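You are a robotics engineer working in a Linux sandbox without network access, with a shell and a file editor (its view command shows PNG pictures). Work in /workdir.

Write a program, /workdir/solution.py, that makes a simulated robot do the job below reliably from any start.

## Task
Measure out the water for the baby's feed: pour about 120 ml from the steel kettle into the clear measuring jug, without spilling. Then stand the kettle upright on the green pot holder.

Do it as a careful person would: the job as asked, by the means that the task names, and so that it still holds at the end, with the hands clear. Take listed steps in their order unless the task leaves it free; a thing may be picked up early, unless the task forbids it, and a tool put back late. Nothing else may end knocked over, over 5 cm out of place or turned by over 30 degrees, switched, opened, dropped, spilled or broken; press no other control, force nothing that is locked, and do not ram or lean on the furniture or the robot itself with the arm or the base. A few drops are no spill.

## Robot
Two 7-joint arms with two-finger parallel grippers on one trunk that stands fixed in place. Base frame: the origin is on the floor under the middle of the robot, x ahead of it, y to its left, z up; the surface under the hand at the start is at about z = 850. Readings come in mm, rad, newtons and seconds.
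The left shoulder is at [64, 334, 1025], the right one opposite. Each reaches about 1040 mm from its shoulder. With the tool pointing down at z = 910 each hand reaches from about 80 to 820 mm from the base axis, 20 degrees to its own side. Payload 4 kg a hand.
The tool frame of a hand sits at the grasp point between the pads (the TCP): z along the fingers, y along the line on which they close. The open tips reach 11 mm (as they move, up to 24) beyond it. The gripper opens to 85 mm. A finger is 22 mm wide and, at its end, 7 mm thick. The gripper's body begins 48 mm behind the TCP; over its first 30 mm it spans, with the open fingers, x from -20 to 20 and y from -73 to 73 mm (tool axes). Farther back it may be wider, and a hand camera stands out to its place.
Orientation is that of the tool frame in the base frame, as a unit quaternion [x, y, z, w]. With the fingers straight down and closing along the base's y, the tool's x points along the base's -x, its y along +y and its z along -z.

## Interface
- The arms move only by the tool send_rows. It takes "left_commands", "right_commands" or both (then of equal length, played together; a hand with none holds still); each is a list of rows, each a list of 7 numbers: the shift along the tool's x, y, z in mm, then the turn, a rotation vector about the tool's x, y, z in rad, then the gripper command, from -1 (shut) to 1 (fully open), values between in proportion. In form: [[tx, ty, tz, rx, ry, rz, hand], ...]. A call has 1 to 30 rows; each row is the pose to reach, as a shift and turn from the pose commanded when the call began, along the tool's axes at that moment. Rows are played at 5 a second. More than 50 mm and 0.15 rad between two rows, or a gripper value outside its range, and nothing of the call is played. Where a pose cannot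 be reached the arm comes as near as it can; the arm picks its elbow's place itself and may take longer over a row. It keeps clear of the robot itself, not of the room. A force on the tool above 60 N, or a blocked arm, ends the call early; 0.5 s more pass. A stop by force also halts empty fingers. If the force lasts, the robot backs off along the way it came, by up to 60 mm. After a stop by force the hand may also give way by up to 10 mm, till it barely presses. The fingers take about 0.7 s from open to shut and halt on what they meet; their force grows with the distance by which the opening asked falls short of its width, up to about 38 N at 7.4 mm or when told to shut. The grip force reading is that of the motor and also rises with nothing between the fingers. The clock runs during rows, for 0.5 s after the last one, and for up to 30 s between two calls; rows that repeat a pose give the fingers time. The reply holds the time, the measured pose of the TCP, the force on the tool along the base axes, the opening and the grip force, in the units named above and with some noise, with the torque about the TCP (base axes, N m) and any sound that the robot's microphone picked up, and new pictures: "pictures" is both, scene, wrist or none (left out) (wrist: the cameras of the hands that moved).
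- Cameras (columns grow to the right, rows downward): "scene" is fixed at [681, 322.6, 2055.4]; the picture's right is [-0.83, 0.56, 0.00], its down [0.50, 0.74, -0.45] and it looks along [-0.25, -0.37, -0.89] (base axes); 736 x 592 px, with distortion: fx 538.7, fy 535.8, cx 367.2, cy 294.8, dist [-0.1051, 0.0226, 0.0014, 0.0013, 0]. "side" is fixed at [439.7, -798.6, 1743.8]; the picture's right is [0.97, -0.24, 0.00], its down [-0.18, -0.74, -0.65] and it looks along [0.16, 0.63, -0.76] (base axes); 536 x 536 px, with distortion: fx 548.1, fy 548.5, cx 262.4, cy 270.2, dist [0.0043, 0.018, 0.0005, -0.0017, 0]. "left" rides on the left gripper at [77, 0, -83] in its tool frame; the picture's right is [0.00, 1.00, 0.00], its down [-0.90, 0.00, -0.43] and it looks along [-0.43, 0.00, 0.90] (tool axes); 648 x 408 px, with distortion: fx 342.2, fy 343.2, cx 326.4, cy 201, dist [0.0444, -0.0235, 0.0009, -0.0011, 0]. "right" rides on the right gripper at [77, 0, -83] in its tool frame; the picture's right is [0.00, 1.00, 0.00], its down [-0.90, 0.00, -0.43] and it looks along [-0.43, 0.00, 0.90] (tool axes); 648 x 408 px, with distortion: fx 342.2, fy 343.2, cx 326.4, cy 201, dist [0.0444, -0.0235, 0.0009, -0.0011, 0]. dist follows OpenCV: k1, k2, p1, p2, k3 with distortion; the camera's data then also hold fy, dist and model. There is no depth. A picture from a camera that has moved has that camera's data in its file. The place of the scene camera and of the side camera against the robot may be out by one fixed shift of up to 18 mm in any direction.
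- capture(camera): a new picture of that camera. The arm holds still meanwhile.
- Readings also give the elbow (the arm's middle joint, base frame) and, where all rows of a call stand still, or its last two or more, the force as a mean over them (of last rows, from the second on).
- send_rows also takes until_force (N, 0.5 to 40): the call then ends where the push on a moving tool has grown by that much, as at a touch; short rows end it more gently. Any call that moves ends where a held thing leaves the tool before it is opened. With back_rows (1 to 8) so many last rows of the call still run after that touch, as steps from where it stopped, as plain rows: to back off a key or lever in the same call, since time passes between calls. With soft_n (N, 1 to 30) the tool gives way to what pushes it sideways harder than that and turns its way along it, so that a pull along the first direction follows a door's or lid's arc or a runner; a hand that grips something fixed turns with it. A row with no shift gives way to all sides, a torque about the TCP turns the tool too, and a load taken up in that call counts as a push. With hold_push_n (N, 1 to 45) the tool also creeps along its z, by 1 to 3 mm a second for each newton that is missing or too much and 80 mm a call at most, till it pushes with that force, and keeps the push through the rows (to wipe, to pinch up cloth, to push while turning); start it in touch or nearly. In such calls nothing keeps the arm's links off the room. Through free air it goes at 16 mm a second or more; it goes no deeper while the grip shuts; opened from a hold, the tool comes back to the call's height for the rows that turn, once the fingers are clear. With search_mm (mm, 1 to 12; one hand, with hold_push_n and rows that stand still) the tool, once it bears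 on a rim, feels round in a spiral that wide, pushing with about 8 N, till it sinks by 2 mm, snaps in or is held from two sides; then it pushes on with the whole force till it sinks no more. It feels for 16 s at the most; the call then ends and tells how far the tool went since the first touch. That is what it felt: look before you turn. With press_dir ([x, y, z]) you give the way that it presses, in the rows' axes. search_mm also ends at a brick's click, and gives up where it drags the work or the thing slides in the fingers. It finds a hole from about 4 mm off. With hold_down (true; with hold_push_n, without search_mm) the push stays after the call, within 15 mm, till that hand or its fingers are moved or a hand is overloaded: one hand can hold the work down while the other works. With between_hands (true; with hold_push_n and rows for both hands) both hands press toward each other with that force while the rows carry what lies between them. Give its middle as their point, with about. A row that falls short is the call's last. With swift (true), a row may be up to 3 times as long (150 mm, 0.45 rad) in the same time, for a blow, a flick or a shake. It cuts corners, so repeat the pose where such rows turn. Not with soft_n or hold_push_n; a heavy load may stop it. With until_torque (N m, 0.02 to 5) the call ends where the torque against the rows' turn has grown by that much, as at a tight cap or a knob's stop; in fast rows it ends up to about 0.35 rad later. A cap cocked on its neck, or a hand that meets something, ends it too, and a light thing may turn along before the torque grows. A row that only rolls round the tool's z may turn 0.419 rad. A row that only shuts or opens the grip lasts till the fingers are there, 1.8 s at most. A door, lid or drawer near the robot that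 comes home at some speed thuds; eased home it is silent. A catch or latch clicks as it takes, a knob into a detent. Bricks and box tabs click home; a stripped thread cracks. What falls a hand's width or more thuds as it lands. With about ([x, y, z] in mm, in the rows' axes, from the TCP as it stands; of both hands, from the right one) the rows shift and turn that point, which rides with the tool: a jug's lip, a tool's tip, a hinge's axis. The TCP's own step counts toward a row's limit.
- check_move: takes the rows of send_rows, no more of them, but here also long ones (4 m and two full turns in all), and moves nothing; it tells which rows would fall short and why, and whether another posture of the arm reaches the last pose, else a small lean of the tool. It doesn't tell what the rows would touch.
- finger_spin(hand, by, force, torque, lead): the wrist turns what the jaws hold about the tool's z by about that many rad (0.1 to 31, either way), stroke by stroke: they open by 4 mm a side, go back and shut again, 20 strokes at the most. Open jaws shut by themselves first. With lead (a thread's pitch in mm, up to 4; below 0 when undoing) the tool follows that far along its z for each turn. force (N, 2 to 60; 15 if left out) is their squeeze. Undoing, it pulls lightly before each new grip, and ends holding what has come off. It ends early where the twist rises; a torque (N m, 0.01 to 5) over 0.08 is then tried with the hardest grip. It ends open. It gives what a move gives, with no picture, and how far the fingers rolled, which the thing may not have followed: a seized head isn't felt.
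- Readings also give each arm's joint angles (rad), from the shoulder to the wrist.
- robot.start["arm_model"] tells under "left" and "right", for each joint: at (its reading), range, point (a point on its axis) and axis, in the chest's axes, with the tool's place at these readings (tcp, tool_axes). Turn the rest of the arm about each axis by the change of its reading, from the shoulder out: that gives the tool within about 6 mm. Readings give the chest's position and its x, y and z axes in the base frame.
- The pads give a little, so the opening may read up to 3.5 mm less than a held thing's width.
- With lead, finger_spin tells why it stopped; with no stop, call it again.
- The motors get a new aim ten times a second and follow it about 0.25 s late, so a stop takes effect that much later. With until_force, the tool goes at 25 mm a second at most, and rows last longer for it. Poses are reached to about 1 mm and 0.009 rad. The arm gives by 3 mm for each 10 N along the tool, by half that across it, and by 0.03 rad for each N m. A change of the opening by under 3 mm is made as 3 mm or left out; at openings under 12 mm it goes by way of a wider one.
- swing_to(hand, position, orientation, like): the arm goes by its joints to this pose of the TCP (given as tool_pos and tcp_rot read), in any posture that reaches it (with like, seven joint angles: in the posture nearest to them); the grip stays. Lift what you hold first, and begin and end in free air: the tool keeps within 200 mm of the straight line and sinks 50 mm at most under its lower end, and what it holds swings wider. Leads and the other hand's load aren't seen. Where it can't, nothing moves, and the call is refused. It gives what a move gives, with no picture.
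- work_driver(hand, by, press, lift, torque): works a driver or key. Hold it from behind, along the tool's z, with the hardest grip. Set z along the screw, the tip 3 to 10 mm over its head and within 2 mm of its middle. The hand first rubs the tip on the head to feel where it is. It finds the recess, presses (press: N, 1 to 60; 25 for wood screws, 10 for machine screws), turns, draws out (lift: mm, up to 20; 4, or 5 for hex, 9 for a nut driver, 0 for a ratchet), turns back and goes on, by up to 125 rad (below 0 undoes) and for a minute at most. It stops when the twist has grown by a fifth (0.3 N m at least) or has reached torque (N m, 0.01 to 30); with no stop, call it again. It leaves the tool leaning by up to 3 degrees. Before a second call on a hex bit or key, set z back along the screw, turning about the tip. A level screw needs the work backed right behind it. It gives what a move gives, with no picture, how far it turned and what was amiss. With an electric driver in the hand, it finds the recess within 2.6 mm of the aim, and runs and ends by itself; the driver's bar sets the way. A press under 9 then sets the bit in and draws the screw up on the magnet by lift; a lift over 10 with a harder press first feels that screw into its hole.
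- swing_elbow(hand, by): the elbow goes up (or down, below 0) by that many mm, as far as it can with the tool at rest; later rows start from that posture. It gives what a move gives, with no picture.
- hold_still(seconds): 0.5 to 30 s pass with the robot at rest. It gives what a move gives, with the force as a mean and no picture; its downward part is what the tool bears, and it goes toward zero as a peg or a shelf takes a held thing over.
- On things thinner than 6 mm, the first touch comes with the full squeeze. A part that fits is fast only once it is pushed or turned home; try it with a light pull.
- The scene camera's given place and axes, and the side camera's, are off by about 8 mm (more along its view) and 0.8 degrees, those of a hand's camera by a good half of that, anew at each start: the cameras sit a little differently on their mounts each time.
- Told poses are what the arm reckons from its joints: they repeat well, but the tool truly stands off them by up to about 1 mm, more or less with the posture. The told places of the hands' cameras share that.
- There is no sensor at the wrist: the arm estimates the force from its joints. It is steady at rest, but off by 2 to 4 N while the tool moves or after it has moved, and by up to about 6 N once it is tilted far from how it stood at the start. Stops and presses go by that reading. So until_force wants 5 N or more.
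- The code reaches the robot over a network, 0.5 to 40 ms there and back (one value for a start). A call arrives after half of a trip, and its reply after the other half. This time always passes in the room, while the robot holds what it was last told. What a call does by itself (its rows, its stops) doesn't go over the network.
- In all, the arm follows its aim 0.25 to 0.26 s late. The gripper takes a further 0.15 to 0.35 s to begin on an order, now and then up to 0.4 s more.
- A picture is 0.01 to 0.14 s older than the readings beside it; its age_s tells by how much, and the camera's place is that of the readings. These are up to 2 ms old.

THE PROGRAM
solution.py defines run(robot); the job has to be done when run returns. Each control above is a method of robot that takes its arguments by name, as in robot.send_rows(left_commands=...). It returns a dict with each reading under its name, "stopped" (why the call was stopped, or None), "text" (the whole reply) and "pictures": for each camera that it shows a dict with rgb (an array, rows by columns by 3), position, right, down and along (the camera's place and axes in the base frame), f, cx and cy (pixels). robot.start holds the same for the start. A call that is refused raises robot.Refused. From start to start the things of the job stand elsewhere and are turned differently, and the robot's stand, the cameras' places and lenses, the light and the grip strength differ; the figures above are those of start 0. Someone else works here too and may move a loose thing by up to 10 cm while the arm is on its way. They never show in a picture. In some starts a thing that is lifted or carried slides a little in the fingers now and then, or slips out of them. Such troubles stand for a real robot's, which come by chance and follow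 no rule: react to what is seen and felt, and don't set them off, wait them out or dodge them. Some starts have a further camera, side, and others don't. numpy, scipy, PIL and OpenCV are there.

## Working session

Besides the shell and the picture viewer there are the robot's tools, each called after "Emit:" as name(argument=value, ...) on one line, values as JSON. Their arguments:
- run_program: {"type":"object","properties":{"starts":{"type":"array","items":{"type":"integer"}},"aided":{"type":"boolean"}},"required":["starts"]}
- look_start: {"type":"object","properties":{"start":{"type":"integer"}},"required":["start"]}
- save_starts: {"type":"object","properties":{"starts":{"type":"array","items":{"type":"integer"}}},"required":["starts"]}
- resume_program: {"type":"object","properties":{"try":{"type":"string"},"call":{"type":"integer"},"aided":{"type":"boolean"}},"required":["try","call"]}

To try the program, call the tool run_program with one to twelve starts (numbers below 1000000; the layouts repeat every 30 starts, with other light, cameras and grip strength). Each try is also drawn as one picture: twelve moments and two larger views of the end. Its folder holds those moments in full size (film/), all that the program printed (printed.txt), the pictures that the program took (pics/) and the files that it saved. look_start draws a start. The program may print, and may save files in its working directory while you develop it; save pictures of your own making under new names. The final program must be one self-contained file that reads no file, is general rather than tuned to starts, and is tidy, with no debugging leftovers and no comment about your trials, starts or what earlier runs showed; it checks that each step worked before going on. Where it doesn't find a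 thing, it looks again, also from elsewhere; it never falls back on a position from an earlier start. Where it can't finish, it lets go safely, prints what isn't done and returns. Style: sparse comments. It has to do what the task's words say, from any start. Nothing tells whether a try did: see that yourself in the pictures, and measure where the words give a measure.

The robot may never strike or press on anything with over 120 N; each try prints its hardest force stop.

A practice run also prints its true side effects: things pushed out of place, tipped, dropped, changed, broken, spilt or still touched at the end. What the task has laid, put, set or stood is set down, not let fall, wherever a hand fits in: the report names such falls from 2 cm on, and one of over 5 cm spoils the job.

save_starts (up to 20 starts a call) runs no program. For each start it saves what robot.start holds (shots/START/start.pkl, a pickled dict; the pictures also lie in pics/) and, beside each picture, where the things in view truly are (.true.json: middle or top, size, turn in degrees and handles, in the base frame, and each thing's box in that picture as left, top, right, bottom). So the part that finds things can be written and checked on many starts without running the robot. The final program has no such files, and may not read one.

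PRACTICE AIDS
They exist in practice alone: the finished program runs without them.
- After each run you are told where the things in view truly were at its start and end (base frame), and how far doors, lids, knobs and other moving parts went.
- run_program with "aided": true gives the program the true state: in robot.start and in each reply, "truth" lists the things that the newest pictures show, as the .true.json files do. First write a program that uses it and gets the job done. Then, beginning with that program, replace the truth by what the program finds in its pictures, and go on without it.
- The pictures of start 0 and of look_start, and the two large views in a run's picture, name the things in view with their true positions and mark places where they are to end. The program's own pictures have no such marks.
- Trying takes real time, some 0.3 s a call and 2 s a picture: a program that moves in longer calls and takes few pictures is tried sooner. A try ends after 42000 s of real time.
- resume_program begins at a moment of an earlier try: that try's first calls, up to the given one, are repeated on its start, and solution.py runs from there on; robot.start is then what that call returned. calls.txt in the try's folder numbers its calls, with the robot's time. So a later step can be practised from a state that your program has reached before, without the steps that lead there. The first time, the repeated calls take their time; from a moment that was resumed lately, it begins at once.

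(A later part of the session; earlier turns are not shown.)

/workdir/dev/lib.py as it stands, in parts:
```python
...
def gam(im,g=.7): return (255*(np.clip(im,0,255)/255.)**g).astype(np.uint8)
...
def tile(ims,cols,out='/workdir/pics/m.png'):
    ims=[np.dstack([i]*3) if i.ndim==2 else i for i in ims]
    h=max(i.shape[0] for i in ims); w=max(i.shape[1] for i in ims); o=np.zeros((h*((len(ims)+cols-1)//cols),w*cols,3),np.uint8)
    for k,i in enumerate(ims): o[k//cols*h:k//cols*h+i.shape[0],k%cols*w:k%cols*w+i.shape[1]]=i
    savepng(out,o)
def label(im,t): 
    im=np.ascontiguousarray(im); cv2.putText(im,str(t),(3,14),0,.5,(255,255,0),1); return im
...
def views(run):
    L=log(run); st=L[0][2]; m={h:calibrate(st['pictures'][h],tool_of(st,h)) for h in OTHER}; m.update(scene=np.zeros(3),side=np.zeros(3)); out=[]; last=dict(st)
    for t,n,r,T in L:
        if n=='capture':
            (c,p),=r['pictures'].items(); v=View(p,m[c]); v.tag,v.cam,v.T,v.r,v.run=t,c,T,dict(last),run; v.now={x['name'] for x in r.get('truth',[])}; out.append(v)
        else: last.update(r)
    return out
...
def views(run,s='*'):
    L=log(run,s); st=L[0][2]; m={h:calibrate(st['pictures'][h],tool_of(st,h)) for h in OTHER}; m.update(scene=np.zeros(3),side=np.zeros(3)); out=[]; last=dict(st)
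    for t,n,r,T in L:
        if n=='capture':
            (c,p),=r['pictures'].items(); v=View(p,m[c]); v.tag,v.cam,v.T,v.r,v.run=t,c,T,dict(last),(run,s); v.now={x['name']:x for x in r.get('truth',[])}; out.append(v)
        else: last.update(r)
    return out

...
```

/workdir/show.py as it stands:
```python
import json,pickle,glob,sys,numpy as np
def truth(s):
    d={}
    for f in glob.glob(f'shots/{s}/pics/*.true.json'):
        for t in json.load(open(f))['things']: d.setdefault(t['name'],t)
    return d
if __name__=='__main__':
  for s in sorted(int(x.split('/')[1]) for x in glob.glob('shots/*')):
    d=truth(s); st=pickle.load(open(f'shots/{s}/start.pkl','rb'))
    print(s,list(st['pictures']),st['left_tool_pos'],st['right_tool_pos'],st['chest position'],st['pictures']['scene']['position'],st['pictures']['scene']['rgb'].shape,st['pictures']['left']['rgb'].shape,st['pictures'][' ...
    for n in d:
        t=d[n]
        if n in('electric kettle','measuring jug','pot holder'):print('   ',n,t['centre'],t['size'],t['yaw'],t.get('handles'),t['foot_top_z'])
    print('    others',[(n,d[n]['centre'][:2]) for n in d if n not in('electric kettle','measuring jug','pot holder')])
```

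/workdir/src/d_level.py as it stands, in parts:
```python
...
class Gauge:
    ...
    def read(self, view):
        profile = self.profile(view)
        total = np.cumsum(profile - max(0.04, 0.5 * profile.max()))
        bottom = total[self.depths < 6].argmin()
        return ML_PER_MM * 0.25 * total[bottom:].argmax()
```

```bash
cd /workdir; cat src/e_room.py src/f_plan.py
```

```text
# ---------------------------------------------------------------- free space

CELL = 5.0
GRID = plane(np.arange(-600, 1500, CELL), np.arange(-1400, 1100, CELL))
# Outlines as upright posts: offset towards the handle, radius, height.
POSTS = {"kettle": ((0, 83, 60), (0, 70, 195), (-60, 22, 195), (85, 24, 195), (116, 24, 195)),
         "jug": ((0, 61, 146), (-58, 16, 146), (72, 14, 146), (90, 14, 146)),
         "holder": ((0, 115, 14),)}


def disc(centre, radius):
    return np.linalg.norm(GRID[..., :2] - centre[:2], axis=-1) < radius


def distance_to(mask):
    return cv2.distanceTransform((~mask).astype(np.uint8), cv2.DIST_L2, 5) * CELL


def lookup(grid, points):
    cell = np.clip(np.rint((points[..., :2] - GRID[0, 0, :2]) / CELL).astype(int), 0, np.array(grid.shape) - 1)
    return grid[cell[..., 0], cell[..., 1]]


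class Room:
    """Where the things stand, as (x, y, yaw), and how far it is from anywhere to an obstacle."""

    def __init__(self):
        self.places, self.layers, self.other_arm, self.weight = {}, {}, None, 12.0
        self.footing = np.zeros(GRID.shape[:2])
        self.seen, self.bare, self.counter = np.zeros((3, *GRID.shape[:2]), bool)

    def put(self, name, place):
        self.places[name] = np.asarray(place, float)
        posts = [(disc(standing(place)[0] + offset * heading(place[2]), radius), top)
                 for offset, radius, top in POSTS[name]]
        self.layers[name] = [(distance_to(np.any([m for m, t in posts if t == top], 0)), top)
                             for top in {t for _, t in posts}]

    def survey(self, view):
        """Wide even patches are bare; the rest is clutter. No wall stands within the counter's hull."""
        pixels = view.project(GRID)
        colour = np.log(cv2.medianBlur(view.sample(view.rgb, pixels), 5) + np.float32(12))
        edges = cv2.morphologyEx(colour, cv2.MORPH_GRADIENT, np.ones((3, 3))).max(2)
        patches, count = ndimage.label(ndimage.binary_opening((edges < 0.16) & view.covers(pixels), iterations=2))
        around = np.any([disc(p, 200) & ~disc(p, 140) for p in self.places.values()], 0)
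        self.counter |= patches == 1 + np.bincount(patches[around], minlength=count + 2)[1:].argmax()
        self.bare |= self.counter | (patches > 0) & (np.bincount(patches.ravel())[patches] > 2500)
        inside = self.counter | disc(SHOULDER["left"], 600) | disc(SHOULDER["right"], 600)
        taken = np.any([disc(place, 70) for place in self.places.values()], 0)
        for name, place in self.places.items():
            for (offset, radius, top), share in product(POSTS[name], (0, 0.5, 1)):
                point = standing(place, top * share)[0] + offset * heading(place[2])
                stretch = (view.eye[2] - COUNTER) / (view.eye[2] - point[2])
                self.bare |= disc(view.eye + (point - view.eye) * stretch, radius * stretch + 25)
                inside |= disc(point, radius + 15)
        cells = np.argwhere(inside)[:, ::-1]
        hull = cv2.fillConvexPoly(np.zeros(inside.shape, np.uint8), cv2.convexHull(cells.astype(np.int32)), 1)
        self.seen |= view.covers(pixels)
        amid = distance_to(distance_to(self.counter) > 160) > 175
        robot = (GRID[..., 0] < 220) & (np.abs(GRID[..., 1]) < 470)
        clutter = ndimage.binary_opening(~self.bare & ~robot & (amid | ~self.seen | (GRID[..., 0] < 220)), iterations=3)
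        top = ndimage.binary_fill_holes(distance_to(distance_to(self.counter | taken) > 60) > 60)
        self.footing = np.minimum(distance_to(~top), self.behind_edge((edges > 0.16) & (distance_to(self.counter) < 20)))
        remote = ~np.any([disc(p, 450) for p in [*self.places.values(), 200 * X]], 0)
        self.layers["room"] = [(distance_to((hull == 0) | disc(-20 * X, 140)), 2000),
                               (distance_to(clutter), 100), (distance_to(clutter & remote), 200)]

    def behind_edge(self, border):
        """How far each cell lies behind the counter's front: the longest straight border between robot and things."""
        lines = []
        for normal in heading(np.arange(-90, 90, 0.5) * DEG):
            nearest = min(place @ normal for place in self.places.values())
            votes = np.histogram(GRID[border] @ normal, nearest + np.arange(-350, -20, CELL))[0]
            votes = np.convolve(votes, [1, 1, 1], "same")
            lines.append((votes.max(), nearest - 350 + CELL * votes.argmax(), normal))
        _, offset, normal = max(lines, key=lambda line: line[0])
        return GRID @ normal - offset

    def clearance(self, centres, radii, ignore=()):
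        """The smallest gap between these balls (..., m, 3) and the room."""
        height = centres[..., 2] - COUNTER
        gap = height + 500 * ("counter" in ignore)
        for name, layers in self.layers.items():
            for distance, top in layers if name not in ignore else ():
                gap = np.minimum(gap, np.hypot(lookup(distance, centres), np.maximum(height - top, 0)))
        if self.other_arm is not None:
            gap = np.minimum(gap, self.other_arm.query(centres, distance_upper_bound=220)[0] - 55)
        return (gap - radii).min(-1)


# ---------------------------------------------------------------- planning

# The kettle's frame: z up from the middle of its foot, x towards its handle.
LIP = np.array([-78, 0, 178.0])
KETTLE_CENTRE = np.array([10, 0, 70.0])
GRIP_POINT = np.array([126, 0, 105.0])
KETTLE_BALLS = np.array([[(r - 14) * np.cos(a), (r - 14) * np.sin(a), z, 14] for a in np.arange(12) * 30 * DEG
                         for r, z in ((82, 14), (77, 50), (70, 90), (63, 130), (57, 178))]
                        + [[-68, 0, 170, 10], [100, 0, 172, 22], [122, 0, 130, 18], [110, 0, 40, 18]])
WEDGED, FLAT = 22 * DEG, 5 * DEG
CARRY_HEIGHT = 180.0
HOLDER_HEIGHT = 12.0
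MAX_TILT = 90 * DEG
YAWS = np.arange(24) * 15 * DEG
HOPELESS = 50

HAND_CHANGE = 3
PITCHES = np.array([12, 22, 32]) * DEG

Leg = namedtuple("Leg", "cost choice trail")
Hold = namedtuple("Hold", "hand side pitch")


def handle_grip(hold, roll=WEDGED):
    """The tool in the kettle's frame: one finger through the handle, the jaws rolled so that they wedge on it."""
    along = np.array([0, hold.side * np.cos(hold.pitch), -np.sin(hold.pitch)])
    square = np.column_stack([np.cross(hold.side * X, along), hold.side * X, along])
    return GRIP_POINT, rot_y(FLAT) @ square @ rot_z(hold.side * (roll - FLAT))


def pinch_grip(lean):
    """The jaws across the handle, from above or behind: enough to slide the kettle, not to lift it."""
    along, across = np.array([np.sin(lean), 0, -np.cos(lean)]), -np.sign(lean) * Y
    point = np.array([85, 0, 176.0] if lean > -50 * DEG else [122, 0, 120.0])
    return point, np.column_stack([np.cross(across, along), across, along])


def pour_pose(jug, yaw, extra, tilt):
    """The kettle with its lip over the jug, as low as its belly allows."""
    top = CARRY_HEIGHT + LIP[2]
    back = np.interp(tilt / DEG, (0, 25, 60), (50, 28, 20))
    height = np.interp(tilt / DEG, (12, 25, 35, 45, 55, 70), (top, 290, 240, 210, 190, 178))
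    frame = rot_z(yaw) @ rot_y(-tilt)
    return standing(jug, min(height + extra, top))[0] + back * heading(yaw) - frame @ LIP, frame


def backed(pose, distance):
    return shifted(pose, -distance * pose[1][..., 2])


def approach(kettle, grip):
    """The tool's way to this grip; the first pose has the kettle in the camera's view."""
    if abs(grip[1][1, 2]) > 0.5:
        steps = shifted(backed(grip, 75), 165 * Z), backed(grip, 75), grip
    else:
        steps = backed(grip, 150), backed(grip, 50), grip
    return [compose(kettle, step) for step in steps]


def penalty(value, good, bad):
    lack = np.maximum((good - value) / (good - bad), 0)
    return np.where(lack > 1, HOPELESS + lack, lack ** 2)


def strain(room, hand, trail, grip):
    """The cost of the load on the shoulder, which gives way at about 34 N m."""
    load = (placed(inverse(grip), KETTLE_CENTRE[None])[0], room.weight) if grip else ()
    return 2 * penalty(-shoulder_torque(hand, trail, *load).max(-1), -28, -32.5)


def cheapest(options, count=None):
    return sorted((o for o in options if o.cost < HOPELESS), key=lambda o: o.cost)[:count]


def plan_rows(room, hand, options, grip=None, ignore=("kettle",), spare=60):
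    """Legs for options (cost, choice, poses): the postures in which the arm can follow these poses by rows."""
    options = [o for o in options if o[0] < HOPELESS]
    paths = [path_through([poses[0], *poses], 40, 0.15) for _, _, poses in options]
    if not paths:
        return []
    seeds = postures(hand, tuple(np.array([path[i][0] for path in paths]) for i in (0, 1)))
    index, which = np.nonzero(slack(seeds) > 0.05)
    if not len(index):
        return []
    trail, miss = predict(hand, seeds[index, which], [paths[i] for i in index])
    balls = arm_balls(hand, trail)
    stride = np.abs(np.diff(trail, axis=1)).max((1, 2))
    cost = (2 * penalty(room.clearance(balls, ARM_RADII, ignore).min(1), spare, -5)
            + 2 * penalty(slack(trail).min(1), 0.4, 0.04) + penalty(-miss, -2, -8) + penalty(-stride, -0.15, -0.4)
            + penalty(np.abs(trail[..., 5]).min(1), 0.7, 0) + penalty(balls[..., -5, 2].min(1), 1250, 900)
            + strain(room, hand, trail, grip))
    return cheapest(Leg(c + options[i][0], options[i][1], t) for c, i, t in zip(cost, index, trail))


def plan_swing(room, hand, start, legs, grip=None, detours=0, ignore=()):
    """The best (cost, leg, joints on the way) from the joints start to the beginning of one of the legs.

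    With a grip, the kettle in the hand stays upright at carrying height.
    """
    if not legs:
        return HOPELESS, None, None
    legs = legs * (detours + 1)
    goals = np.array([leg.trail[0] for leg in legs])
    bows = np.random.default_rng(len(legs)).normal(0, 0.45, goals.shape)
    bows[:len(legs) // (detours + 1)] = 0
    t = np.linspace(0, 1, 25)[:, None]
    trail = start + t * (goals - start)[:, None] + np.sin(np.pi * t) * bows[:, None]
    for _ in range(10 if grip else 0):
        foot, frame = compose(forward(hand, trail)[0], inverse(grip))
        error = np.concatenate([(COUNTER + CARRY_HEIGHT - foot) * Z, np.cross(frame[..., 2], Z)], -1)
        trail[:, 1:-1] += least_change(hand, trail, error, slice(2, 5))[:, 1:-1]
    tool = forward(hand, trail)[0]
    gap = room.clearance(arm_balls(hand, trail), ARM_RADII, ignore)
    strides = np.abs(np.diff(trail, axis=1)).max(2)
    cost = 0.2 * strides.sum(1) + penalty(slack(trail[:, 2:]).min(1), 0.1, 0.02) + np.array([g.cost for g in legs])
    if grip:
        kettle = compose(tool, inverse(grip))
        low = room.clearance(placed(kettle, KETTLE_BALLS[:, :3]), KETTLE_BALLS[:, 3], ignore)
        gap = np.minimum(gap, low + 25)
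        cost += penalty(-strides.max(1), -0.2, -0.45) + penalty(kettle[1][:, 1:-1, 2, 2].min(1), 0.9995, 0.998)
    else:
        cost += penalty(-tool[1][:, 2:, 2, 2].max(1), 0.1, -0.1)
    least = np.minimum(np.minimum(gap[:, 0], gap[:, -1]) - 3, 25)
    cost += 10 * (np.maximum(1 - gap / 80, 0) ** 2).mean(1) + HOPELESS * (gap.min(1) < least)
    cost += strain(room, hand, trail[:, 2:], grip) / 2
    return cost.min(), legs[cost.argmin()], trail[cost.argmin()]


def kettle_gap(room, poses, ignore):
    balls = placed(path_through(poses, 40, 0.15), KETTLE_BALLS[:, :3])
    return room.clearance(balls, KETTLE_BALLS[:, 3], ignore).min()


def pour_options(room):
    """For each way that the kettle may face: (cost, (yaw, extra height), the kettle's poses as it tips)."""
    options = []
    for yaw in YAWS:
        heights = []
        for extra in (0, 25, 50, 75):
            poses = [pour_pose(room.places["jug"], yaw, extra, tilt) for tilt in np.linspace(0, MAX_TILT, 10)]
            heights.append((2 * penalty(kettle_gap(room, poses, ("kettle",)), 24, 10) + extra / 80, (yaw, extra), poses))
        options.append(min(heights, key=lambda o: o[0]))
    return options


def pour_legs(room, hold, options):
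    rolls = np.interp(np.linspace(0, MAX_TILT, 10) / DEG, (35, 55), (WEDGED, FLAT))
    grips = [handle_grip(hold, roll) for roll in rolls]
    return plan_rows(room, hold.hand, [(cost, choice, [compose(p, g) for p, g in zip(poses, grips)])
                                       for cost, choice, poses in options], grips[0])


def take_legs(room, hold, places):
    """Legs that take hold of the kettle at one of these places and lift it."""
    grip = handle_grip(hold)
    return plan_rows(room, hold.hand, [
        (3 * hold.pitch, place, [*approach(standing(place), grip), compose(standing(place, CARRY_HEIGHT), grip)])
        for place in places], grip, spare=40)


def landing_legs(room, hold, spots, height):
    """Legs that set the kettle down at one of the spots (cost, place) and take the hand away."""
    grip, options = handle_grip(hold), []
    for cost, place in spots:
        above, down = standing(place, CARRY_HEIGHT), standing(place, height)
        gap = kettle_gap(room, [above, down], ("kettle", "holder", "counter"))
        options.append((cost + penalty(gap, 20, -15), place, [compose(above, grip), *approach(down, grip)[::-1]]))
    return plan_rows(room, hold.hand, options, grip, spare=40)


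def holder_legs(room, hold):
    spots = [(0, (*room.places["holder"][:2], yaw)) for yaw in YAWS]
    return landing_legs(room, hold, spots, HOLDER_HEIGHT)


def errands(room, pouring):
    """For each hold that can go on with the job: the cost of that, its pouring legs and its landing legs."""
    options, found = pour_options(room) if pouring else None, {}
    for hold in map(Hold._make, product(SHOULDER, (1, -1), PITCHES)):
        landings = holder_legs(room, hold)[:40]
        pours = pour_legs(room, hold, options)[:40] if pouring else []
        cost = landings[0].cost if landings else HOPELESS
        if pouring:
            cost = min(cost, HAND_CHANGE) + (pours[0].cost if pours else HOPELESS)
        if cost < HOPELESS:
            found[hold] = cost, pours, landings
    return found


def plan_grasp(room, pouring):
    """Legs that take the kettle where it stands, with the hold as their choice and what follows counted in."""
    legs = []
    for hold, (_, pours, landings) in errands(room, pouring).items():
        grip = handle_grip(hold)
        for take in take_legs(room, hold, [room.places["kettle"]])[:5]:
            cost, leg, _ = plan_swing(room, hold.hand, take.trail[-1], pours or landings, grip, 0, ("kettle",))
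            if pours and leg:
                cost += min(plan_swing(room, hold.hand, leg.trail[0], landings, grip, 0, ("kettle",))[0], HAND_CHANGE + 1)
            legs.append(Leg(take.cost + cost, hold, take.trail))
    return cheapest(legs)


def free_for_kettle(room, places):
    """The cost of standing the kettle at each of these places (n, 3)."""
    gap = room.clearance(placed(standing(places), KETTLE_BALLS[:, :3]), KETTLE_BALLS[:, 3], ("kettle", "counter"))
    return penalty(gap, 50, 12) + penalty(lookup(room.footing, places), 140, 85)


def ease(room, hold, places):
    """A quick estimate of the cost of holding the kettle at each of these places."""
    grip = handle_grip(hold)
    q = postures(hold.hand, compose(standing(places), grip), (-30, 30))
    gap = room.clearance(arm_balls(hold.hand, q), ARM_RADII, ("kettle",))
    return (2 * penalty(slack(q), 0.5, 0.1) + 2 * penalty(gap, 40, 0) + strain(room, hold.hand, q[:, :, None], grip)).min(1)


def handy_spots(room, places, costs, pouring):
    """Those places, as (cost, place), from which some hand can take the kettle and go on with the job."""
    costs = costs + free_for_kettle(room, places)
    places, costs, best = places[costs < HOPELESS], costs[costs < HOPELESS], {}
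    for hold, (later, _, _) in errands(room, pouring).items():
        if hold.pitch == PITCHES[1] and len(places):
            estimate = costs + ease(room, hold, places)
            known = {tuple(places[i]): costs[i] for i in np.argsort(estimate)[:120] if estimate[i] < HOPELESS}
            for leg in take_legs(room, hold, known):
                best[leg.choice] = min(best.get(leg.choice, HOPELESS), known[leg.choice] + leg.cost + later)
    return sorted((cost, place) for place, cost in best.items())


def staging_legs(room, hold, pouring):
    """Legs that stand the kettle on the bare counter, where it can be taken up again for what is left to do."""
    points = GRID[::6, ::6][room.footing[::6, ::6] > 85]
    points = points[np.all([np.linalg.norm(points - s, axis=1) < 920 for s in SHOULDER.values()], 0)]
    places = np.array([(x, y, yaw) for x, y, _ in points for yaw in YAWS]).reshape(-1, 3)
    places = places[free_for_kettle(room, places) < HOPELESS]
    return landing_legs(room, hold, handy_spots(room, places, ease(room, hold, places), pouring)[:100], 0)


def slide(start, goal):
    """The kettle's poses as it slides and turns from one place to another."""
    change = np.subtract(goal, start)
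    return [standing(start + t * change) for t in np.linspace(0, 1, 2 + int(abs(change[2]) / 0.3))]


def plan_tow(room, pouring):
    """Legs that slide the kettle to where it can be lifted, with (hand, grip, place) as their choice."""
    start = room.places["kettle"]
    shifts = [distance * heading(bearing(-start) + aside * DEG) for distance, aside in
              [(0, 0), *product((70, 140, 210), (-70, -35, 0, 35, 70))]]
    places = np.array([start + shift + turn * DEG * Z for shift in shifts for turn in range(-120, 121, 20)])
    gap = min(kettle_gap(room, slide(start, start), ("kettle", "counter")), 20)
    costs = [penalty(kettle_gap(room, slide(start, place), ("kettle", "counter")) - gap, 0, -8)
             + np.linalg.norm((place - start) / [250, 250, 3]) for place in places]
    spots = [(cost, place, slide(start, place)) for cost, place in handy_spots(room, places, np.array(costs), pouring)]
    legs = []
    for hand, lean in product(SHOULDER, np.array([45, 25, -10, -35, -65]) * DEG):
        grip = pinch_grip(lean)
        legs += plan_rows(room, hand, [
            (cost, (hand, grip, place), [*approach(poses[0], grip), *[compose(pose, grip) for pose in poses[1:]],
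                                         *approach(poses[-1], grip)[1::-1]])
            for cost, place, poses in spots[:80]], spare=40)
    return cheapest(legs)


def view_legs(room, hand, start, target, name, distance, elevations, azimuth_cost=np.zeros_like):
    """Postures from which the hand's camera has a free view of the target, at the first elevation if it can."""
    elevation, azimuth, roll = np.array(list(product(np.array(elevations) * DEG, YAWS, YAWS[::3]))).T
    axes = rot_z(azimuth) @ rot_y(-np.pi / 2 - elevation) @ rot_z(roll + np.pi / 2)
    eyes = target - distance * axes[..., 2]
    tools = compose((eyes, axes), inverse(CAMERA_MOUNT))
    sight = eyes[:, None] + np.linspace(0.1, 0.8, 10)[:, None] * (target - eyes)[:, None]
    cost = (3 * penalty(room.clearance(sight, 0, (name, "counter")), 50, -10) + azimuth_cost(azimuth)
            + 5 * np.abs(elevation - elevation[0]) + penalty(-tools[1][:, 2, 2], 0.3, 0.1))
    q = postures(hand, tools, (0, 25))
    cost = cost[:, None] + penalty(slack(q), 0.4, 0.1) + 0.1 * np.abs(q - start).sum(-1)
    q, cost = q[cost < HOPELESS], cost[cost < HOPELESS]
    cost += 3 * penalty(room.clearance(arm_balls(hand, q), ARM_RADII), 80, 30)
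    return cheapest((Leg(c, None, joints[None]) for c, joints in zip(cost, q)), 24)
```

```bash
cd /workdir; cat src/g_body.py src/h_job.py dev/aid.py
```

```text
# ---------------------------------------------------------------- driving the robot

OPEN, SHUT = 85.0, 0.0


class Body:
    """The robot, with its latest readings and what each hand was last told."""

    def __init__(self, robot):
        self.robot, self.readings = robot, dict(robot.start)
        self.aim = {hand: self.tool(hand) for hand in SHOULDER}
        self.opening = dict.fromkeys(SHOULDER, OPEN)
        self.mount = {hand: calibrate(robot.start["pictures"][hand], self.tool(hand)) for hand in SHOULDER}
        self.mount.update(scene=np.zeros(3), side=np.zeros(3))

    def tool(self, hand):
        return (np.array(self.readings[hand + "_tool_pos"], float),
                Rotation.from_quat(self.readings[hand + "_tcp_rot"]).as_matrix())

    def joints(self, hand):
        return np.array(self.readings[hand + "_joint angles"], float)

    def gap(self, hand):
        return self.readings[hand + "_finger_gap"]

    def view(self, camera):
        return View(self.robot.capture(camera=camera)["pictures"][camera], self.mount[camera])

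    def wait(self, seconds):
        self.readings.update(self.robot.hold_still(seconds=seconds))

    def finish(self, hand, reply, goal):
        """Takes in a reply; returns why the hand did not get to its goal, or None."""
        self.readings.update(reply)
        fault = reply["stopped"] or next((key for key in reply if "out of reach" in key), None)
        self.aim[hand] = self.tool(hand) if fault else goal
        return fault

    def rows(self, hand, points, frames, **options):
        for i in range(0, len(points), 30):
            shift, frame = compose(inverse(self.aim[hand]), (points[i:i + 30], frames[i:i + 30]))
            grip = np.full(len(shift), self.opening[hand] / 42.5 - 1)
            rows = np.column_stack([shift, Rotation.from_matrix(frame).as_rotvec(), grip]).tolist()
            reply = self.robot.send_rows(**{hand + "_commands": rows}, **options)
            fault = self.finish(hand, reply, (points[i:i + 30][-1], frames[i:i + 30][-1]))
            if fault:
                return fault

    def try_move(self, hand, *poses, step=25, turn=0.07, **options):
        return self.rows(hand, *path_through([self.aim[hand], *poses], step, turn), **options)

    def move(self, hand, *poses, **options):
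        fault = self.try_move(hand, *poses, **options)
        if fault:
            raise Trouble(f"the {hand} hand's move ended early ({fault})")

    def grip(self, hand, opening, rows=4):
        self.opening[hand] = opening
        self.try_move(hand, *[self.aim[hand]] * rows)

    def swing(self, hand, trail, stride):
        """Follows the joint angles of a trail, in hops short enough to keep close to it."""
        done = 0
        while done < len(trail) - 1:
            far = np.abs(trail[done + 2:] - trail[done]).max(1) > stride
            done += 1 + np.r_[far, True].argmax()
            point, frame = forward(hand, trail[done])[0]
            try:
                reply = self.robot.swing_to(hand=hand, position=point.tolist(), like=trail[done].tolist(),
                                            orientation=Rotation.from_matrix(frame).as_quat().tolist())
            except self.robot.Refused as refusal:
                return str(refusal)
            fault = self.finish(hand, reply, (point, frame))
            if fault or np.abs(self.joints(hand) - trail[done]).max() > 0.5 + 2 * (abs(trail[done, 5]) < 0.2):
                return fault or "the arm took another posture"


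# ---------------------------------------------------------------- the job

REST = {hand: np.array([0.85 * np.sign(SHOULDER[hand][1]), -0.2, 0, 1.7, 0, 1.1, 0]) * JOINT_SIGN[hand]
        for hand in SHOULDER}
THREADING = 58.0


def roll_at(gap):
    """How far the jaws are rolled against the handle, which shows in their opening."""
    return np.interp(gap, (21.2, 21.6, 27.4, 40), (5, 8, 22, 42)) * DEG


class Job:
    def __init__(self, robot):
        self.body, self.room = Body(robot), Room()
        self.hold, self.poured = None, False

    def carries(self, hand):
        return self.hold is not None and self.hold.hand == hand

    def grip(self):
        return handle_grip(self.hold, roll_at(self.body.gap(self.hold.hand)))

    def mind(self, hand, trail=()):
        """Makes this arm, its load and the way that it will go an obstacle for the other."""
        joints = np.array([self.body.joints(hand), *trail])
        balls = [arm_balls(hand, joints)]
        if self.carries(hand):
            kettle = compose(forward(hand, joints)[0], inverse(self.grip()))
            balls.append(placed(kettle, KETTLE_BALLS[:, :3] * [0.5, 0.5, 0.7] + 25 * Z))
        self.room.other_arm = cKDTree(np.concatenate(balls, 1).reshape(-1, 3))

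    def route(self, hand, legs, detours=4):
        grip = self.grip() if self.carries(hand) else None
        return plan_swing(self.room, hand, self.body.joints(hand), legs, grip, detours, ("kettle",) if self.hold else ())

    def travel(self, hand, legs):
        """Swings the arm to the beginning of the best of these legs, and returns that leg."""
        fault = "no free way"
        for detours in (4, 12, 30):
            self.mind(OTHER[hand])
            cost, leg, trail = self.route(hand, legs, detours)
            self.room.other_arm = None
            if cost < HOPELESS:
                fault = self.body.swing(hand, trail, 0.45 if self.carries(hand) else 0.9)
                if not fault:
                    return leg
            say('travel',hand,cost,fault)
        raise Trouble(f"the {hand} arm cannot get there ({fault})")

    def rest(self, hand):
        if np.abs(self.body.joints(hand) - REST[hand]).max() > 0.2:
            self.travel(hand, [Leg(0, None, REST[hand][None])])

    def look(self, hands, name, height, distance, elevations, busy=(), **options):
        """Takes a hand's camera to where it sees the thing; busy is the way that the other arm will go."""
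        target, best = standing(self.room.places[name], height)[0], []
        for hand in hands:
            if len(busy):
                self.mind(OTHER[hand], busy)
            legs = view_legs(self.room, hand, self.body.joints(hand), target, name, distance, elevations, **options)
            self.room.other_arm = None
            if legs and (not best or legs[0].cost < best[1][0].cost):
                best = hand, legs
        if not best:
            raise Trouble(f"no hand can get a view of the {name}")
        hand, legs = best
        if not len(busy):
            self.rest(OTHER[hand])
        self.travel(hand, legs)
        return hand

    def locate(self, name, camera):
        view = self.body.view(camera)
        self.room.put(name, AID(self, name))
        return view

    def survey(self):
        view = self.body.view("scene")
        for name in POSTS:
            self.room.put(name, AID(self, name))
        self.room.survey(view)

    def reach(self, hand, grip, opening):
        """From above, takes the open jaws to this grip; False if the kettle is no longer there."""
        body, room = self.body, self.room
        planned = room.places["kettle"]
        self.locate("kettle", hand); tag('hover')
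        if np.linalg.norm((room.places["kettle"] - planned)[:2]) > 25:
            return False
        body.opening[hand] = opening
        _, before, at = approach(standing(room.places["kettle"]), grip)
        body.move(hand, before)
        self.locate("kettle", hand); tag('pre')
        body.move(hand, at, step=10, until_force=15)
        body.grip(hand, SHUT, 7); state(self,hand,'shut')
        return True

    def let_go(self, hand, grip, opening):
        body = self.body
        body.grip(hand, opening)
        self.hold = None
        kettle = compose(body.aim[hand], inverse(grip))
        self.room.put("kettle", (*kettle[0][:2], bearing(kettle[1][:, 0])))
        body.move(hand, *approach(kettle, grip)[1::-1], step=15)
        body.grip(hand, OPEN, 1)
        self.locate("kettle", hand); tag('left')

    def tow_kettle(self):
        body, room = self.body, self.room
        legs = plan_tow(room, not self.poured)
        if not legs:
            raise Trouble("no hand can take the kettle where it stands")
        hand = legs[0].choice[0]
        self.rest(OTHER[hand])
        _, grip, place = self.travel(hand, [leg for leg in legs if leg.choice[0] == hand][:12]).choice
        say('tow',hand,np.arcsin(grip[1][0,2])/DEG,room.places['kettle'],np.array(place))
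        if self.reach(hand, grip, OPEN):
            start = room.places["kettle"]
            goal = np.r_[place[:2], start[2] + wrap(place[2] - start[2])]
            body.move(hand, *[compose(pose, grip) for pose in slide(start, goal)[1:]], step=10, turn=0.06)
            self.let_go(hand, grip, OPEN); say(room.places['kettle'])

    def take_kettle(self):
        body, room = self.body, self.room
        legs = plan_grasp(room, not self.poured)
        if not legs:
            return self.tow_kettle()
        hand = legs[0].choice.hand
        self.rest(OTHER[hand])
        hold = self.travel(hand, [leg for leg in legs if leg.choice.hand == hand][:12]).choice
        say('take',hold)
        if self.reach(hand, handle_grip(hold), THREADING):
            self.hold = hold
            body.move(hand, shifted(body.aim[hand], 25 * Z), step=4)
            body.wait(1); state(self,hand,'lift25')
            body.move(hand, compose(standing(room.places["kettle"], CARRY_HEIGHT), self.grip()), step=15)
            body.wait(.6); body.view(hand); tag('lifted'); state(self,hand,'lifted')

    def line_up(self):
        """Brings the kettle to the jug, with the other hand's camera on it; returns that hand and the way to pour."""
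        body, room, hand = self.body, self.room, self.hold.hand
        for _ in range(4):
            planned = room.places["jug"]
            cost, leg, way = self.route(hand, pour_legs(room, self.hold, pour_options(room))[:40])
            yaw, extra = leg.choice
            say('pour',cost,yaw/DEG,extra)
            eye = self.look([OTHER[hand]], "jug", 50, 290, (34, 28, 42), [*way, *leg.trail],
                            azimuth_cost=lambda a: penalty(np.abs(wrap(a - yaw)), 2, 1))
            self.locate("jug", eye); tag('watch')
            self.travel(hand, [leg])
            body.wait(1.5)
            empty = self.locate("jug", eye); tag('empty'); state(self,hand,'ready')
            if np.linalg.norm((room.places["jug"] - planned)[:2]) < 20:
                return eye, leg.choice, empty

    def tip(self, way, tilt, turn):
        """Turns the kettle about its lip, and makes up for what it turns in the jaws meanwhile."""
        body, hand = self.body, self.hold.hand
        for _ in range(4):
            grip = self.grip()
            frame = body.aim[hand][1] @ grip[1].T
            now = np.arctan2(frame[2, 0], frame[2, 2])
            tilts = np.linspace(now, tilt, 2 + int(abs(tilt - now) / 0.1))[1:]
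            body.move(hand, *[compose(pour_pose(self.room.places["jug"], *way, t), grip) for t in tilts], step=12, turn=turn)
            if np.abs(self.grip()[1] - grip[1]).max() < 1.5 * DEG:
                return

    def pour(self):
        body, hand = self.body, self.hold.hand
        eye, way, empty = self.line_up()
        gauge = Gauge(empty, self.room.places["jug"])
        self.tip(way, 0, 0.03)
        self.tip(way, 25 * DEG, 0.04)
        grain = gauge.speckle(body.view(eye)); tag('dry'); state(self,hand,'dry %.3f'%grain)
        for tilt in np.arange(31, 90, 3) * DEG:
            self.tip(way, tilt, 0.02)
            view = body.view(eye); tag('seek')
            if gauge.speckle(view) > 1.7 * grain:
                break
        state(self,hand,'onset %.1f %.3f'%(tilt/DEG,gauge.speckle(view)))
        slope, last = 30 / DEG, None
        for _ in range(12):
            self.tip(way, tilt, 0.03)
            body.wait(2.5)
            self.tip(way, tilt - 7 * DEG, 0.05)
            body.wait(1.5)
            ml = gauge.read(body.view(eye)); tag('sip'); state(self,hand,'sip %.1f ml %.0f'%(tilt/DEG,ml))
            if ml > TARGET_ML - 6 or tilt >= MAX_TILT:
                break
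            if last and last[1] > 15 and tilt - last[0] > 1 * DEG:
                slope = max((ml - last[1]) / (tilt - last[0]), 15 / DEG)
            last = tilt, ml
            tilt += min(0.8 * (TARGET_ML - 4 - ml) / slope, 3 * DEG)
        for tilt in np.arange(tilt - 20 * DEG, 0, -15 * DEG):
            self.tip(way, tilt, 0.05)
        self.tip(way, 0, 0.04)
        ml = gauge.read(body.view(eye)); tag('poured'); state(self,hand,'poured ml %.0f'%ml)
        body.view(hand); tag('own_poured')
        self.poured = True

    def set_down(self):
        body, room, hand = self.body, self.room, self.hold.hand
        self.rest(OTHER[hand])
        for _ in range(3):
            planned = room.places["holder"]
            cost, leg, way = self.route(hand, holder_legs(room, self.hold)[:40], 8)
            on_holder = cost < HOPELESS
            if not on_holder:
                cost, leg, way = self.route(hand, staging_legs(room, self.hold, not self.poured)[:40], 8)
            say('set down',on_holder,cost,np.array(leg.choice))
            height = HOLDER_HEIGHT if on_holder else 0
            eye = "scene"
            if on_holder:
                try:
                    eye = self.look([OTHER[hand]], "holder", 40, 480, (30, 22, 40), [*way, leg.trail[0]])
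                except Trouble as e: say(e)
            self.travel(hand, [leg])
            self.locate("holder", eye); tag('above'); state(self,hand,'above')
            if not on_holder or np.linalg.norm((room.places["holder"] - planned)[:2]) < 10:
                break
        if on_holder: body.view('scene'); tag('above')
        body.move(hand, compose(standing(leg.choice, height + 30), self.grip()), step=15)
        body.wait(.6); state(self,hand,'low')
        say(body.try_move(hand, shifted(body.aim[hand], -50 * Z), step=2, until_force=7))
        body.wait(.6); body.view(eye); tag('touch'); state(self,hand,'touch')
        self.let_go(hand, self.grip(), THREADING); say(room.places['kettle'],np.array(leg.choice))
        if on_holder: body.view(eye); tag('end')
        return on_holder

    def work(self):
        self.survey()
        for hand in sorted(SHOULDER, key=lambda h: -abs(self.body.tool(h)[0][1])):
            self.rest(hand)
        self.survey(); tag('scene')
        for name, height, distance, elevations in (("holder", 12, 400, (65, 55, 45)), ("jug", 70, 380, (55, 45, 65)),
                                                   ("kettle", 150, 360, (60, 50, 70, 40))):
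            self.locate(name, self.look(SHOULDER, name, height, distance, elevations)); tag(name)
        for _ in range(6):
            self.take_kettle()
            if self.hold and not self.poured:
                self.pour()
            if self.hold and self.set_down():
                return


import pickle, traceback, time
np.set_printoptions(precision=2, suppress=True, linewidth=170)
LOG=[]; TRUTH={}; CLOCK=[0]
def say(*a): print('%.1f'%CLOCK[0],*a)
def tag(t): LOG[-1][0]=t
class Spy:
    def __init__(s,r):
        s.r=r; s.start=r.start; s.Refused=r.Refused; s.note('start',r.start)
    def note(s,n,r):
        CLOCK[0]=r.get('clock',CLOCK[0])
        for t in r.get('truth',[]):
            o=TRUTH.get(t['name'])
            if o and 'foot_top_z' in t and o['foot_top_z'][0]<864 and t['foot_top_z'][0]<864 and np.hypot(*np.subtract(t['centre'],o['centre'])[:2])>8: say('MOVED',t['name'],o['centre'],o['yaw'],t['centre'],t['yaw'],n)
            TRUTH[t['name']]=t
        LOG.append(['',n,r,dict(TRUTH)]); return r
    def __getattr__(s,n): return lambda **k: s.note(n,getattr(s.r,n)(**k))
def AID(job,name):
    n,d={'kettle':('electric kettle',27.5),'jug':('measuring jug',14.5),'holder':('pot holder',0)}[name]
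    t=TRUTH[n]; a=t['yaw']*DEG; return np.r_[np.array(t['centre'][:2])-d*heading(a)[:2],a]
from scipy.optimize import least_squares
def true_pose(T):
    k=T['electric kettle']; A=[(27.5,0,96.5),(123.2,0,105)]; B=[k['centre'],k['handles'][0]]
    for n,p in(('kettle switch',(106.5,.3,188.3)),('kettle lid',(.2,.3,185.3))):
        if n in T: A.append(p); B.append(T[n]['centre'])
    A,B=np.array(A,float),np.array(B,float)
    def f(x):
        R=Rotation.from_euler('ZYX',x[3:]).as_matrix()
        return np.r_[(x[:3]+A@R.T-B).ravel(),(np.arccos(R[2,2])/DEG-k['tilt'])*.7,wrap(x[3]-k['yaw']*DEG)/DEG*.7*np.cos(x[4]),x[5]*2]
    x=least_squares(f,np.r_[B[0],k['yaw']*DEG,-k['tilt']*DEG,0.01]).x
    return x[:3],Rotation.from_euler('ZYX',x[3:]).as_matrix()
def state(job,h,what):
    r=job.body.readings; T={t['name']:t for t in LOG[-1][2].get('truth',[])}; k=T.get('electric kettle'); m=''
    if k and job.hold:
        e=compose(job.body.tool(h),inverse(job.grip())); t=true_pose(T); d=compose(inverse(e),t)
        m='est %.1f true %.1f rot %s slide %s lip %s %d'%(np.arctan2(e[1][2,0],e[1][2,2])/DEG,np.arctan2(t[1][2,0],t[1][2,2])/DEG,(Rotation.from_matrix(d[1]).as_rotvec()/DEG).round(),(placed(d,GRIP_POINT[None])[0]-GRIP_POINT).round(),((placed(t,LIP[None])-placed(e,LIP[None]))[0]@rot_z(bearing(e[1][:,1])-np.pi/2)).round(),('kettle lid' in T)+('kettle switch' in T))
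    elif k: m=str((k['tilt'],k['yaw'],k['centre']))
    say(what,'gap',r[h+'_finger_gap'],r[h+'_grip_force'],'Fz',r.get(h+'_mean force',r[h+'_wrist_force'])[2],m)
def run(robot):
    try: Job(Spy(robot)).work()
    except Exception: traceback.print_exc(file=__import__('sys').stdout)
    say('calls',len(LOG))
    for x in LOG:
        for p in x[2].get('pictures',{}).values():
            if not isinstance(p['rgb'],bytes): p['rgb']=cv2.imencode('.png',np.asarray(p['rgb']))[1].tobytes()
    pickle.dump(LOG,open('log.pkl','wb'))
```

```bash
cd /workdir; cat dev/lib.py; cat build.sh; ls runs; ls runs/020* | head -30
```

```text
import sys,pickle,time,glob,json
sys.path.insert(0,'/workdir')
for f in sorted(glob.glob('/workdir/src/[a-y]_*.py')): exec(compile(open(f).read(),f,'exec'))
from show import truth
np.set_printoptions(precision=2,suppress=True,linewidth=170)
def start(s): return pickle.load(open(f'/workdir/shots/{s}/start.pkl','rb'))
def places(T):
    k,j,p=T.get('electric kettle'),T.get('measuring jug'),T.get('pot holder'); out=[]
    for t,d in((k,27.5),(j,14.5),(p,0)):
        if t is None: out.append(None); continue
        a=t['yaw']*DEG; out.append(np.r_[np.array(t['centre'][:2])-d*heading(a)[:2],a])
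    return out
def gam(im,g=.7): return (255*(np.clip(im,0,255)/255.)**g).astype(np.uint8)
def savepng(n,im): cv2.imwrite(n,np.ascontiguousarray(im[...,::-1]))
def tile(ims,cols,out='/workdir/pics/m.png'):
    ims=[np.dstack([i]*3) if i.ndim==2 else i for i in ims]
    h=max(i.shape[0] for i in ims); w=max(i.shape[1] for i in ims); o=np.zeros((h*((len(ims)+cols-1)//cols),w*cols,3),np.uint8)
    for k,i in enumerate(ims): o[k//cols*h:k//cols*h+i.shape[0],k%cols*w:k%cols*w+i.shape[1]]=i
    savepng(out,o)
def label(im,t): 
    im=np.ascontiguousarray(im); cv2.putText(im,str(t),(3,14),0,.5,(255,255,0),1); return im
def room_of(s):
    room=Room()
    for n,p in zip(('kettle','jug','holder'),places(truth(s))): room.put(n,p)
    room.survey(View(start(s)['pictures']['scene'])); return room
def why(room,hand,trail,ignore=('kettle',)):
    B=arm_balls(hand,trail); out={}
    h=B[...,2]-COUNTER; g=h-ARM_RADII; out['counter']=(int(g.min()),*map(int,np.unravel_index(g.argmin(),g.shape)))
    for n,L in room.layers.items():
        if n in ignore: continue
        for d,top in L:
            g=np.hypot(lookup(d,B),np.maximum(h-top,0))-ARM_RADII
            out[f'{n}{top}']=(int(g.min()),*map(int,np.unravel_index(g.argmin(),g.shape)))
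    sl=np.minimum(trail-JOINT_MIN,JOINT_MAX-trail)
    return {k:v for k,v in out.items() if v[0]<45},'slack',sl.min(0),'q6',np.abs(trail[:,5]).min().round(2),'stride',np.abs(np.diff(trail,axis=0)).max().round(2),'E',B[:,17,2].min().round()
def tool_of(r,h): return np.array(r[h+'_tool_pos'],float),Rotation.from_quat(r[h+'_tcp_rot']).as_matrix()
def draw(v,pts,box=None,z=3,g=.7,col=(255,0,0),im=None):
    uv=v.project(pts).reshape(-1,2)
    if box is None:
        ok=uv[v.covers(uv,-50)]; lo=np.maximum(ok.min(0)-15,0).astype(int); hi=(ok.max(0)+15).astype(int); box=(*lo,*hi)
    c=cv2.resize(gam(v.rgb if im is None else im,g)[box[1]:box[3],box[0]:box[2]],None,fx=z,fy=z,interpolation=cv2.INTER_CUBIC)
    for p in (uv-box[:2]+.5)*z-.5: cv2.circle(c,(int(round(p[0])),int(round(p[1]))),1,col,-1)
    return c
def grid(im,r1,r2,s,step=20):
    im=np.ascontiguousarray(im).copy()
    for x in range(int(np.ceil(r1[0]/step)*step),int(r1[1]),step):
        u=int(round((x-r1[0])/s)); im[::5,u]=(255,255,0); cv2.putText(im,str(x),(u+1,10),0,.35,(255,0,0))
    for y in range(int(np.ceil(r2[0]/step)*step),int(r2[1]),step):
        v=min(int(round((r2[1]-y)/s)),im.shape[0]-1); im[v,::5]=(255,255,0); cv2.putText(im,str(y),(1,v-1),0,.35,(255,0,0))
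    return im
def ortho(v,o,e1,e2,r1,r2,s=.5,g=.7,step=20):
    a=np.arange(r1[0],r1[1],s); b=np.arange(r2[1],r2[0],-s)
    uv=v.project(o+a[None,:,None]*e1+b[:,None,None]*e2).astype(np.float32)
    im=gam(cv2.remap(v.rgb,uv[...,0],uv[...,1],cv2.INTER_CUBIC),g)
    return grid(im,r1,r2,s,step) if step else im
def log(run): return pickle.load(open(glob.glob(f'/workdir/runs/{run:03d}_*/log.pkl')[0],'rb'))
def views(run):
    L=log(run); st=L[0][2]; m={h:calibrate(st['pictures'][h],tool_of(st,h)) for h in OTHER}; m.update(scene=np.zeros(3),side=np.zeros(3)); out=[]; last=dict(st)
    for t,n,r,T in L:
        if n=='capture':
            (c,p),=r['pictures'].items(); v=View(p,m[c]); v.tag,v.cam,v.T,v.r,v.run=t,c,T,dict(last),run; v.now={x['name'] for x in r.get('truth',[])}; out.append(v)
        else: last.update(r)
    return out
def torques(h,q,load=0,moment=None):
    (p,R),pts,ax=forward(h,q); S,E,W=pts[0],pts[3],pts[5]; u,f,z=unit(E-S),unit(W-E),R[:,2]
    ms=[(1.1636,S+100*u,1),(1.1636,S+328*u,2),(.93,E+75*f,3),(.678,E+272*f,4),(.678,W+45*z,5),(.5,W+136*z,6),(1.05,W+217*z,6),(load/9.81,p,6)]
    return np.array([sum(np.dot(ax[j],np.cross((c-pts[j])/1000,-9.81*m*Z)) for m,c,k in ms if k>=j) for j in range(7)])
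def log(run,s='*'): return pickle.load(open(glob.glob(f'/workdir/runs/{run:03d}_start{s}/log.pkl')[0],'rb'))
def views(run,s='*'):
    L=log(run,s); st=L[0][2]; m={h:calibrate(st['pictures'][h],tool_of(st,h)) for h in OTHER}; m.update(scene=np.zeros(3),side=np.zeros(3)); out=[]; last=dict(st)
    for t,n,r,T in L:
        if n=='capture':
            (c,p),=r['pictures'].items(); v=View(p,m[c]); v.tag,v.cam,v.T,v.r,v.run=t,c,T,dict(last),(run,s); v.now={x['name']:x for x in r.get('truth',[])}; out.append(v)
        else: last.update(r)
    return out

def log(run,s='*'):
    L=pickle.load(open(glob.glob(f'/workdir/runs/{run:03d}_start{s}/log.pkl')[0],'rb'))
    for x in L:
        for p in x[2].get('pictures',{}).values():
            if isinstance(p['rgb'],bytes): p['rgb']=cv2.imdecode(np.frombuffer(p['rgb'],np.uint8),1)
    return L
def unwrapj(v,jug,s=.2,rng=(-70,70),zs=(-6,42),im=None,da=.5):
    foot=standing(jug)[0]; a0=bearing(v.eye-foot); a=a0+np.arange(*rng,da)*DEG; z=np.arange(zs[1],zs[0],-s)
    P=foot+(46.5+.07*(z[:,None,None]-3.5))*heading(a)+z[:,None,None]*Z
    uv=v.project(P).astype(np.float32); return cv2.remap(v.rgb if im is None else im,uv[...,0],uv[...,1],cv2.INTER_CUBIC)
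def stretch(im):
    im=im.astype(float); lo,hi=np.percentile(im,(1,99.5)); return np.clip((im-lo)/(hi-lo)*255,0,255).astype(np.uint8)
cd /workdir; cat src/[a-y]_*.py "$@" > solution.py
003_start9
004_start8
005_start3
006_start9
007_start3
008_start1
009_start1
010_start1
011_start1
012_start1
013_start1
014_start9
015_start9
016_start9
017_start9
018_start12
018_start9
019_start9
020_start0
020_start15
020_start2
020_start21
020_start26
020_start7
runs/020_start0:
calls.txt
film
film.png
log.pkl
pics
printed.txt
solution.py

runs/020_start15:
calls.txt
film
film.png
log.pkl
pics
printed.txt
solution.py

runs/020_start2:
calls.txt
film
film.png
log.pkl
pics
printed.txt
solution.py

runs/020_start21:
calls.txt
film
```

```bash
cd /workdir; export OMP_NUM_THREADS=1; cat > /tmp/a.py <<'E'
exec(open('/workdir/dev/lib.py').read())
ims=[]
for s in (0,2,7,15,21,26):
    V=views(20,s)
    for t in ('scene',):
        v=[v for v in V if v.tag==t][0]
        ims.append(label(gam(v.rgb),f'{s} {t}'))
tile(ims,3)
E
python /tmp/a.py
```

```text
(no output)
```

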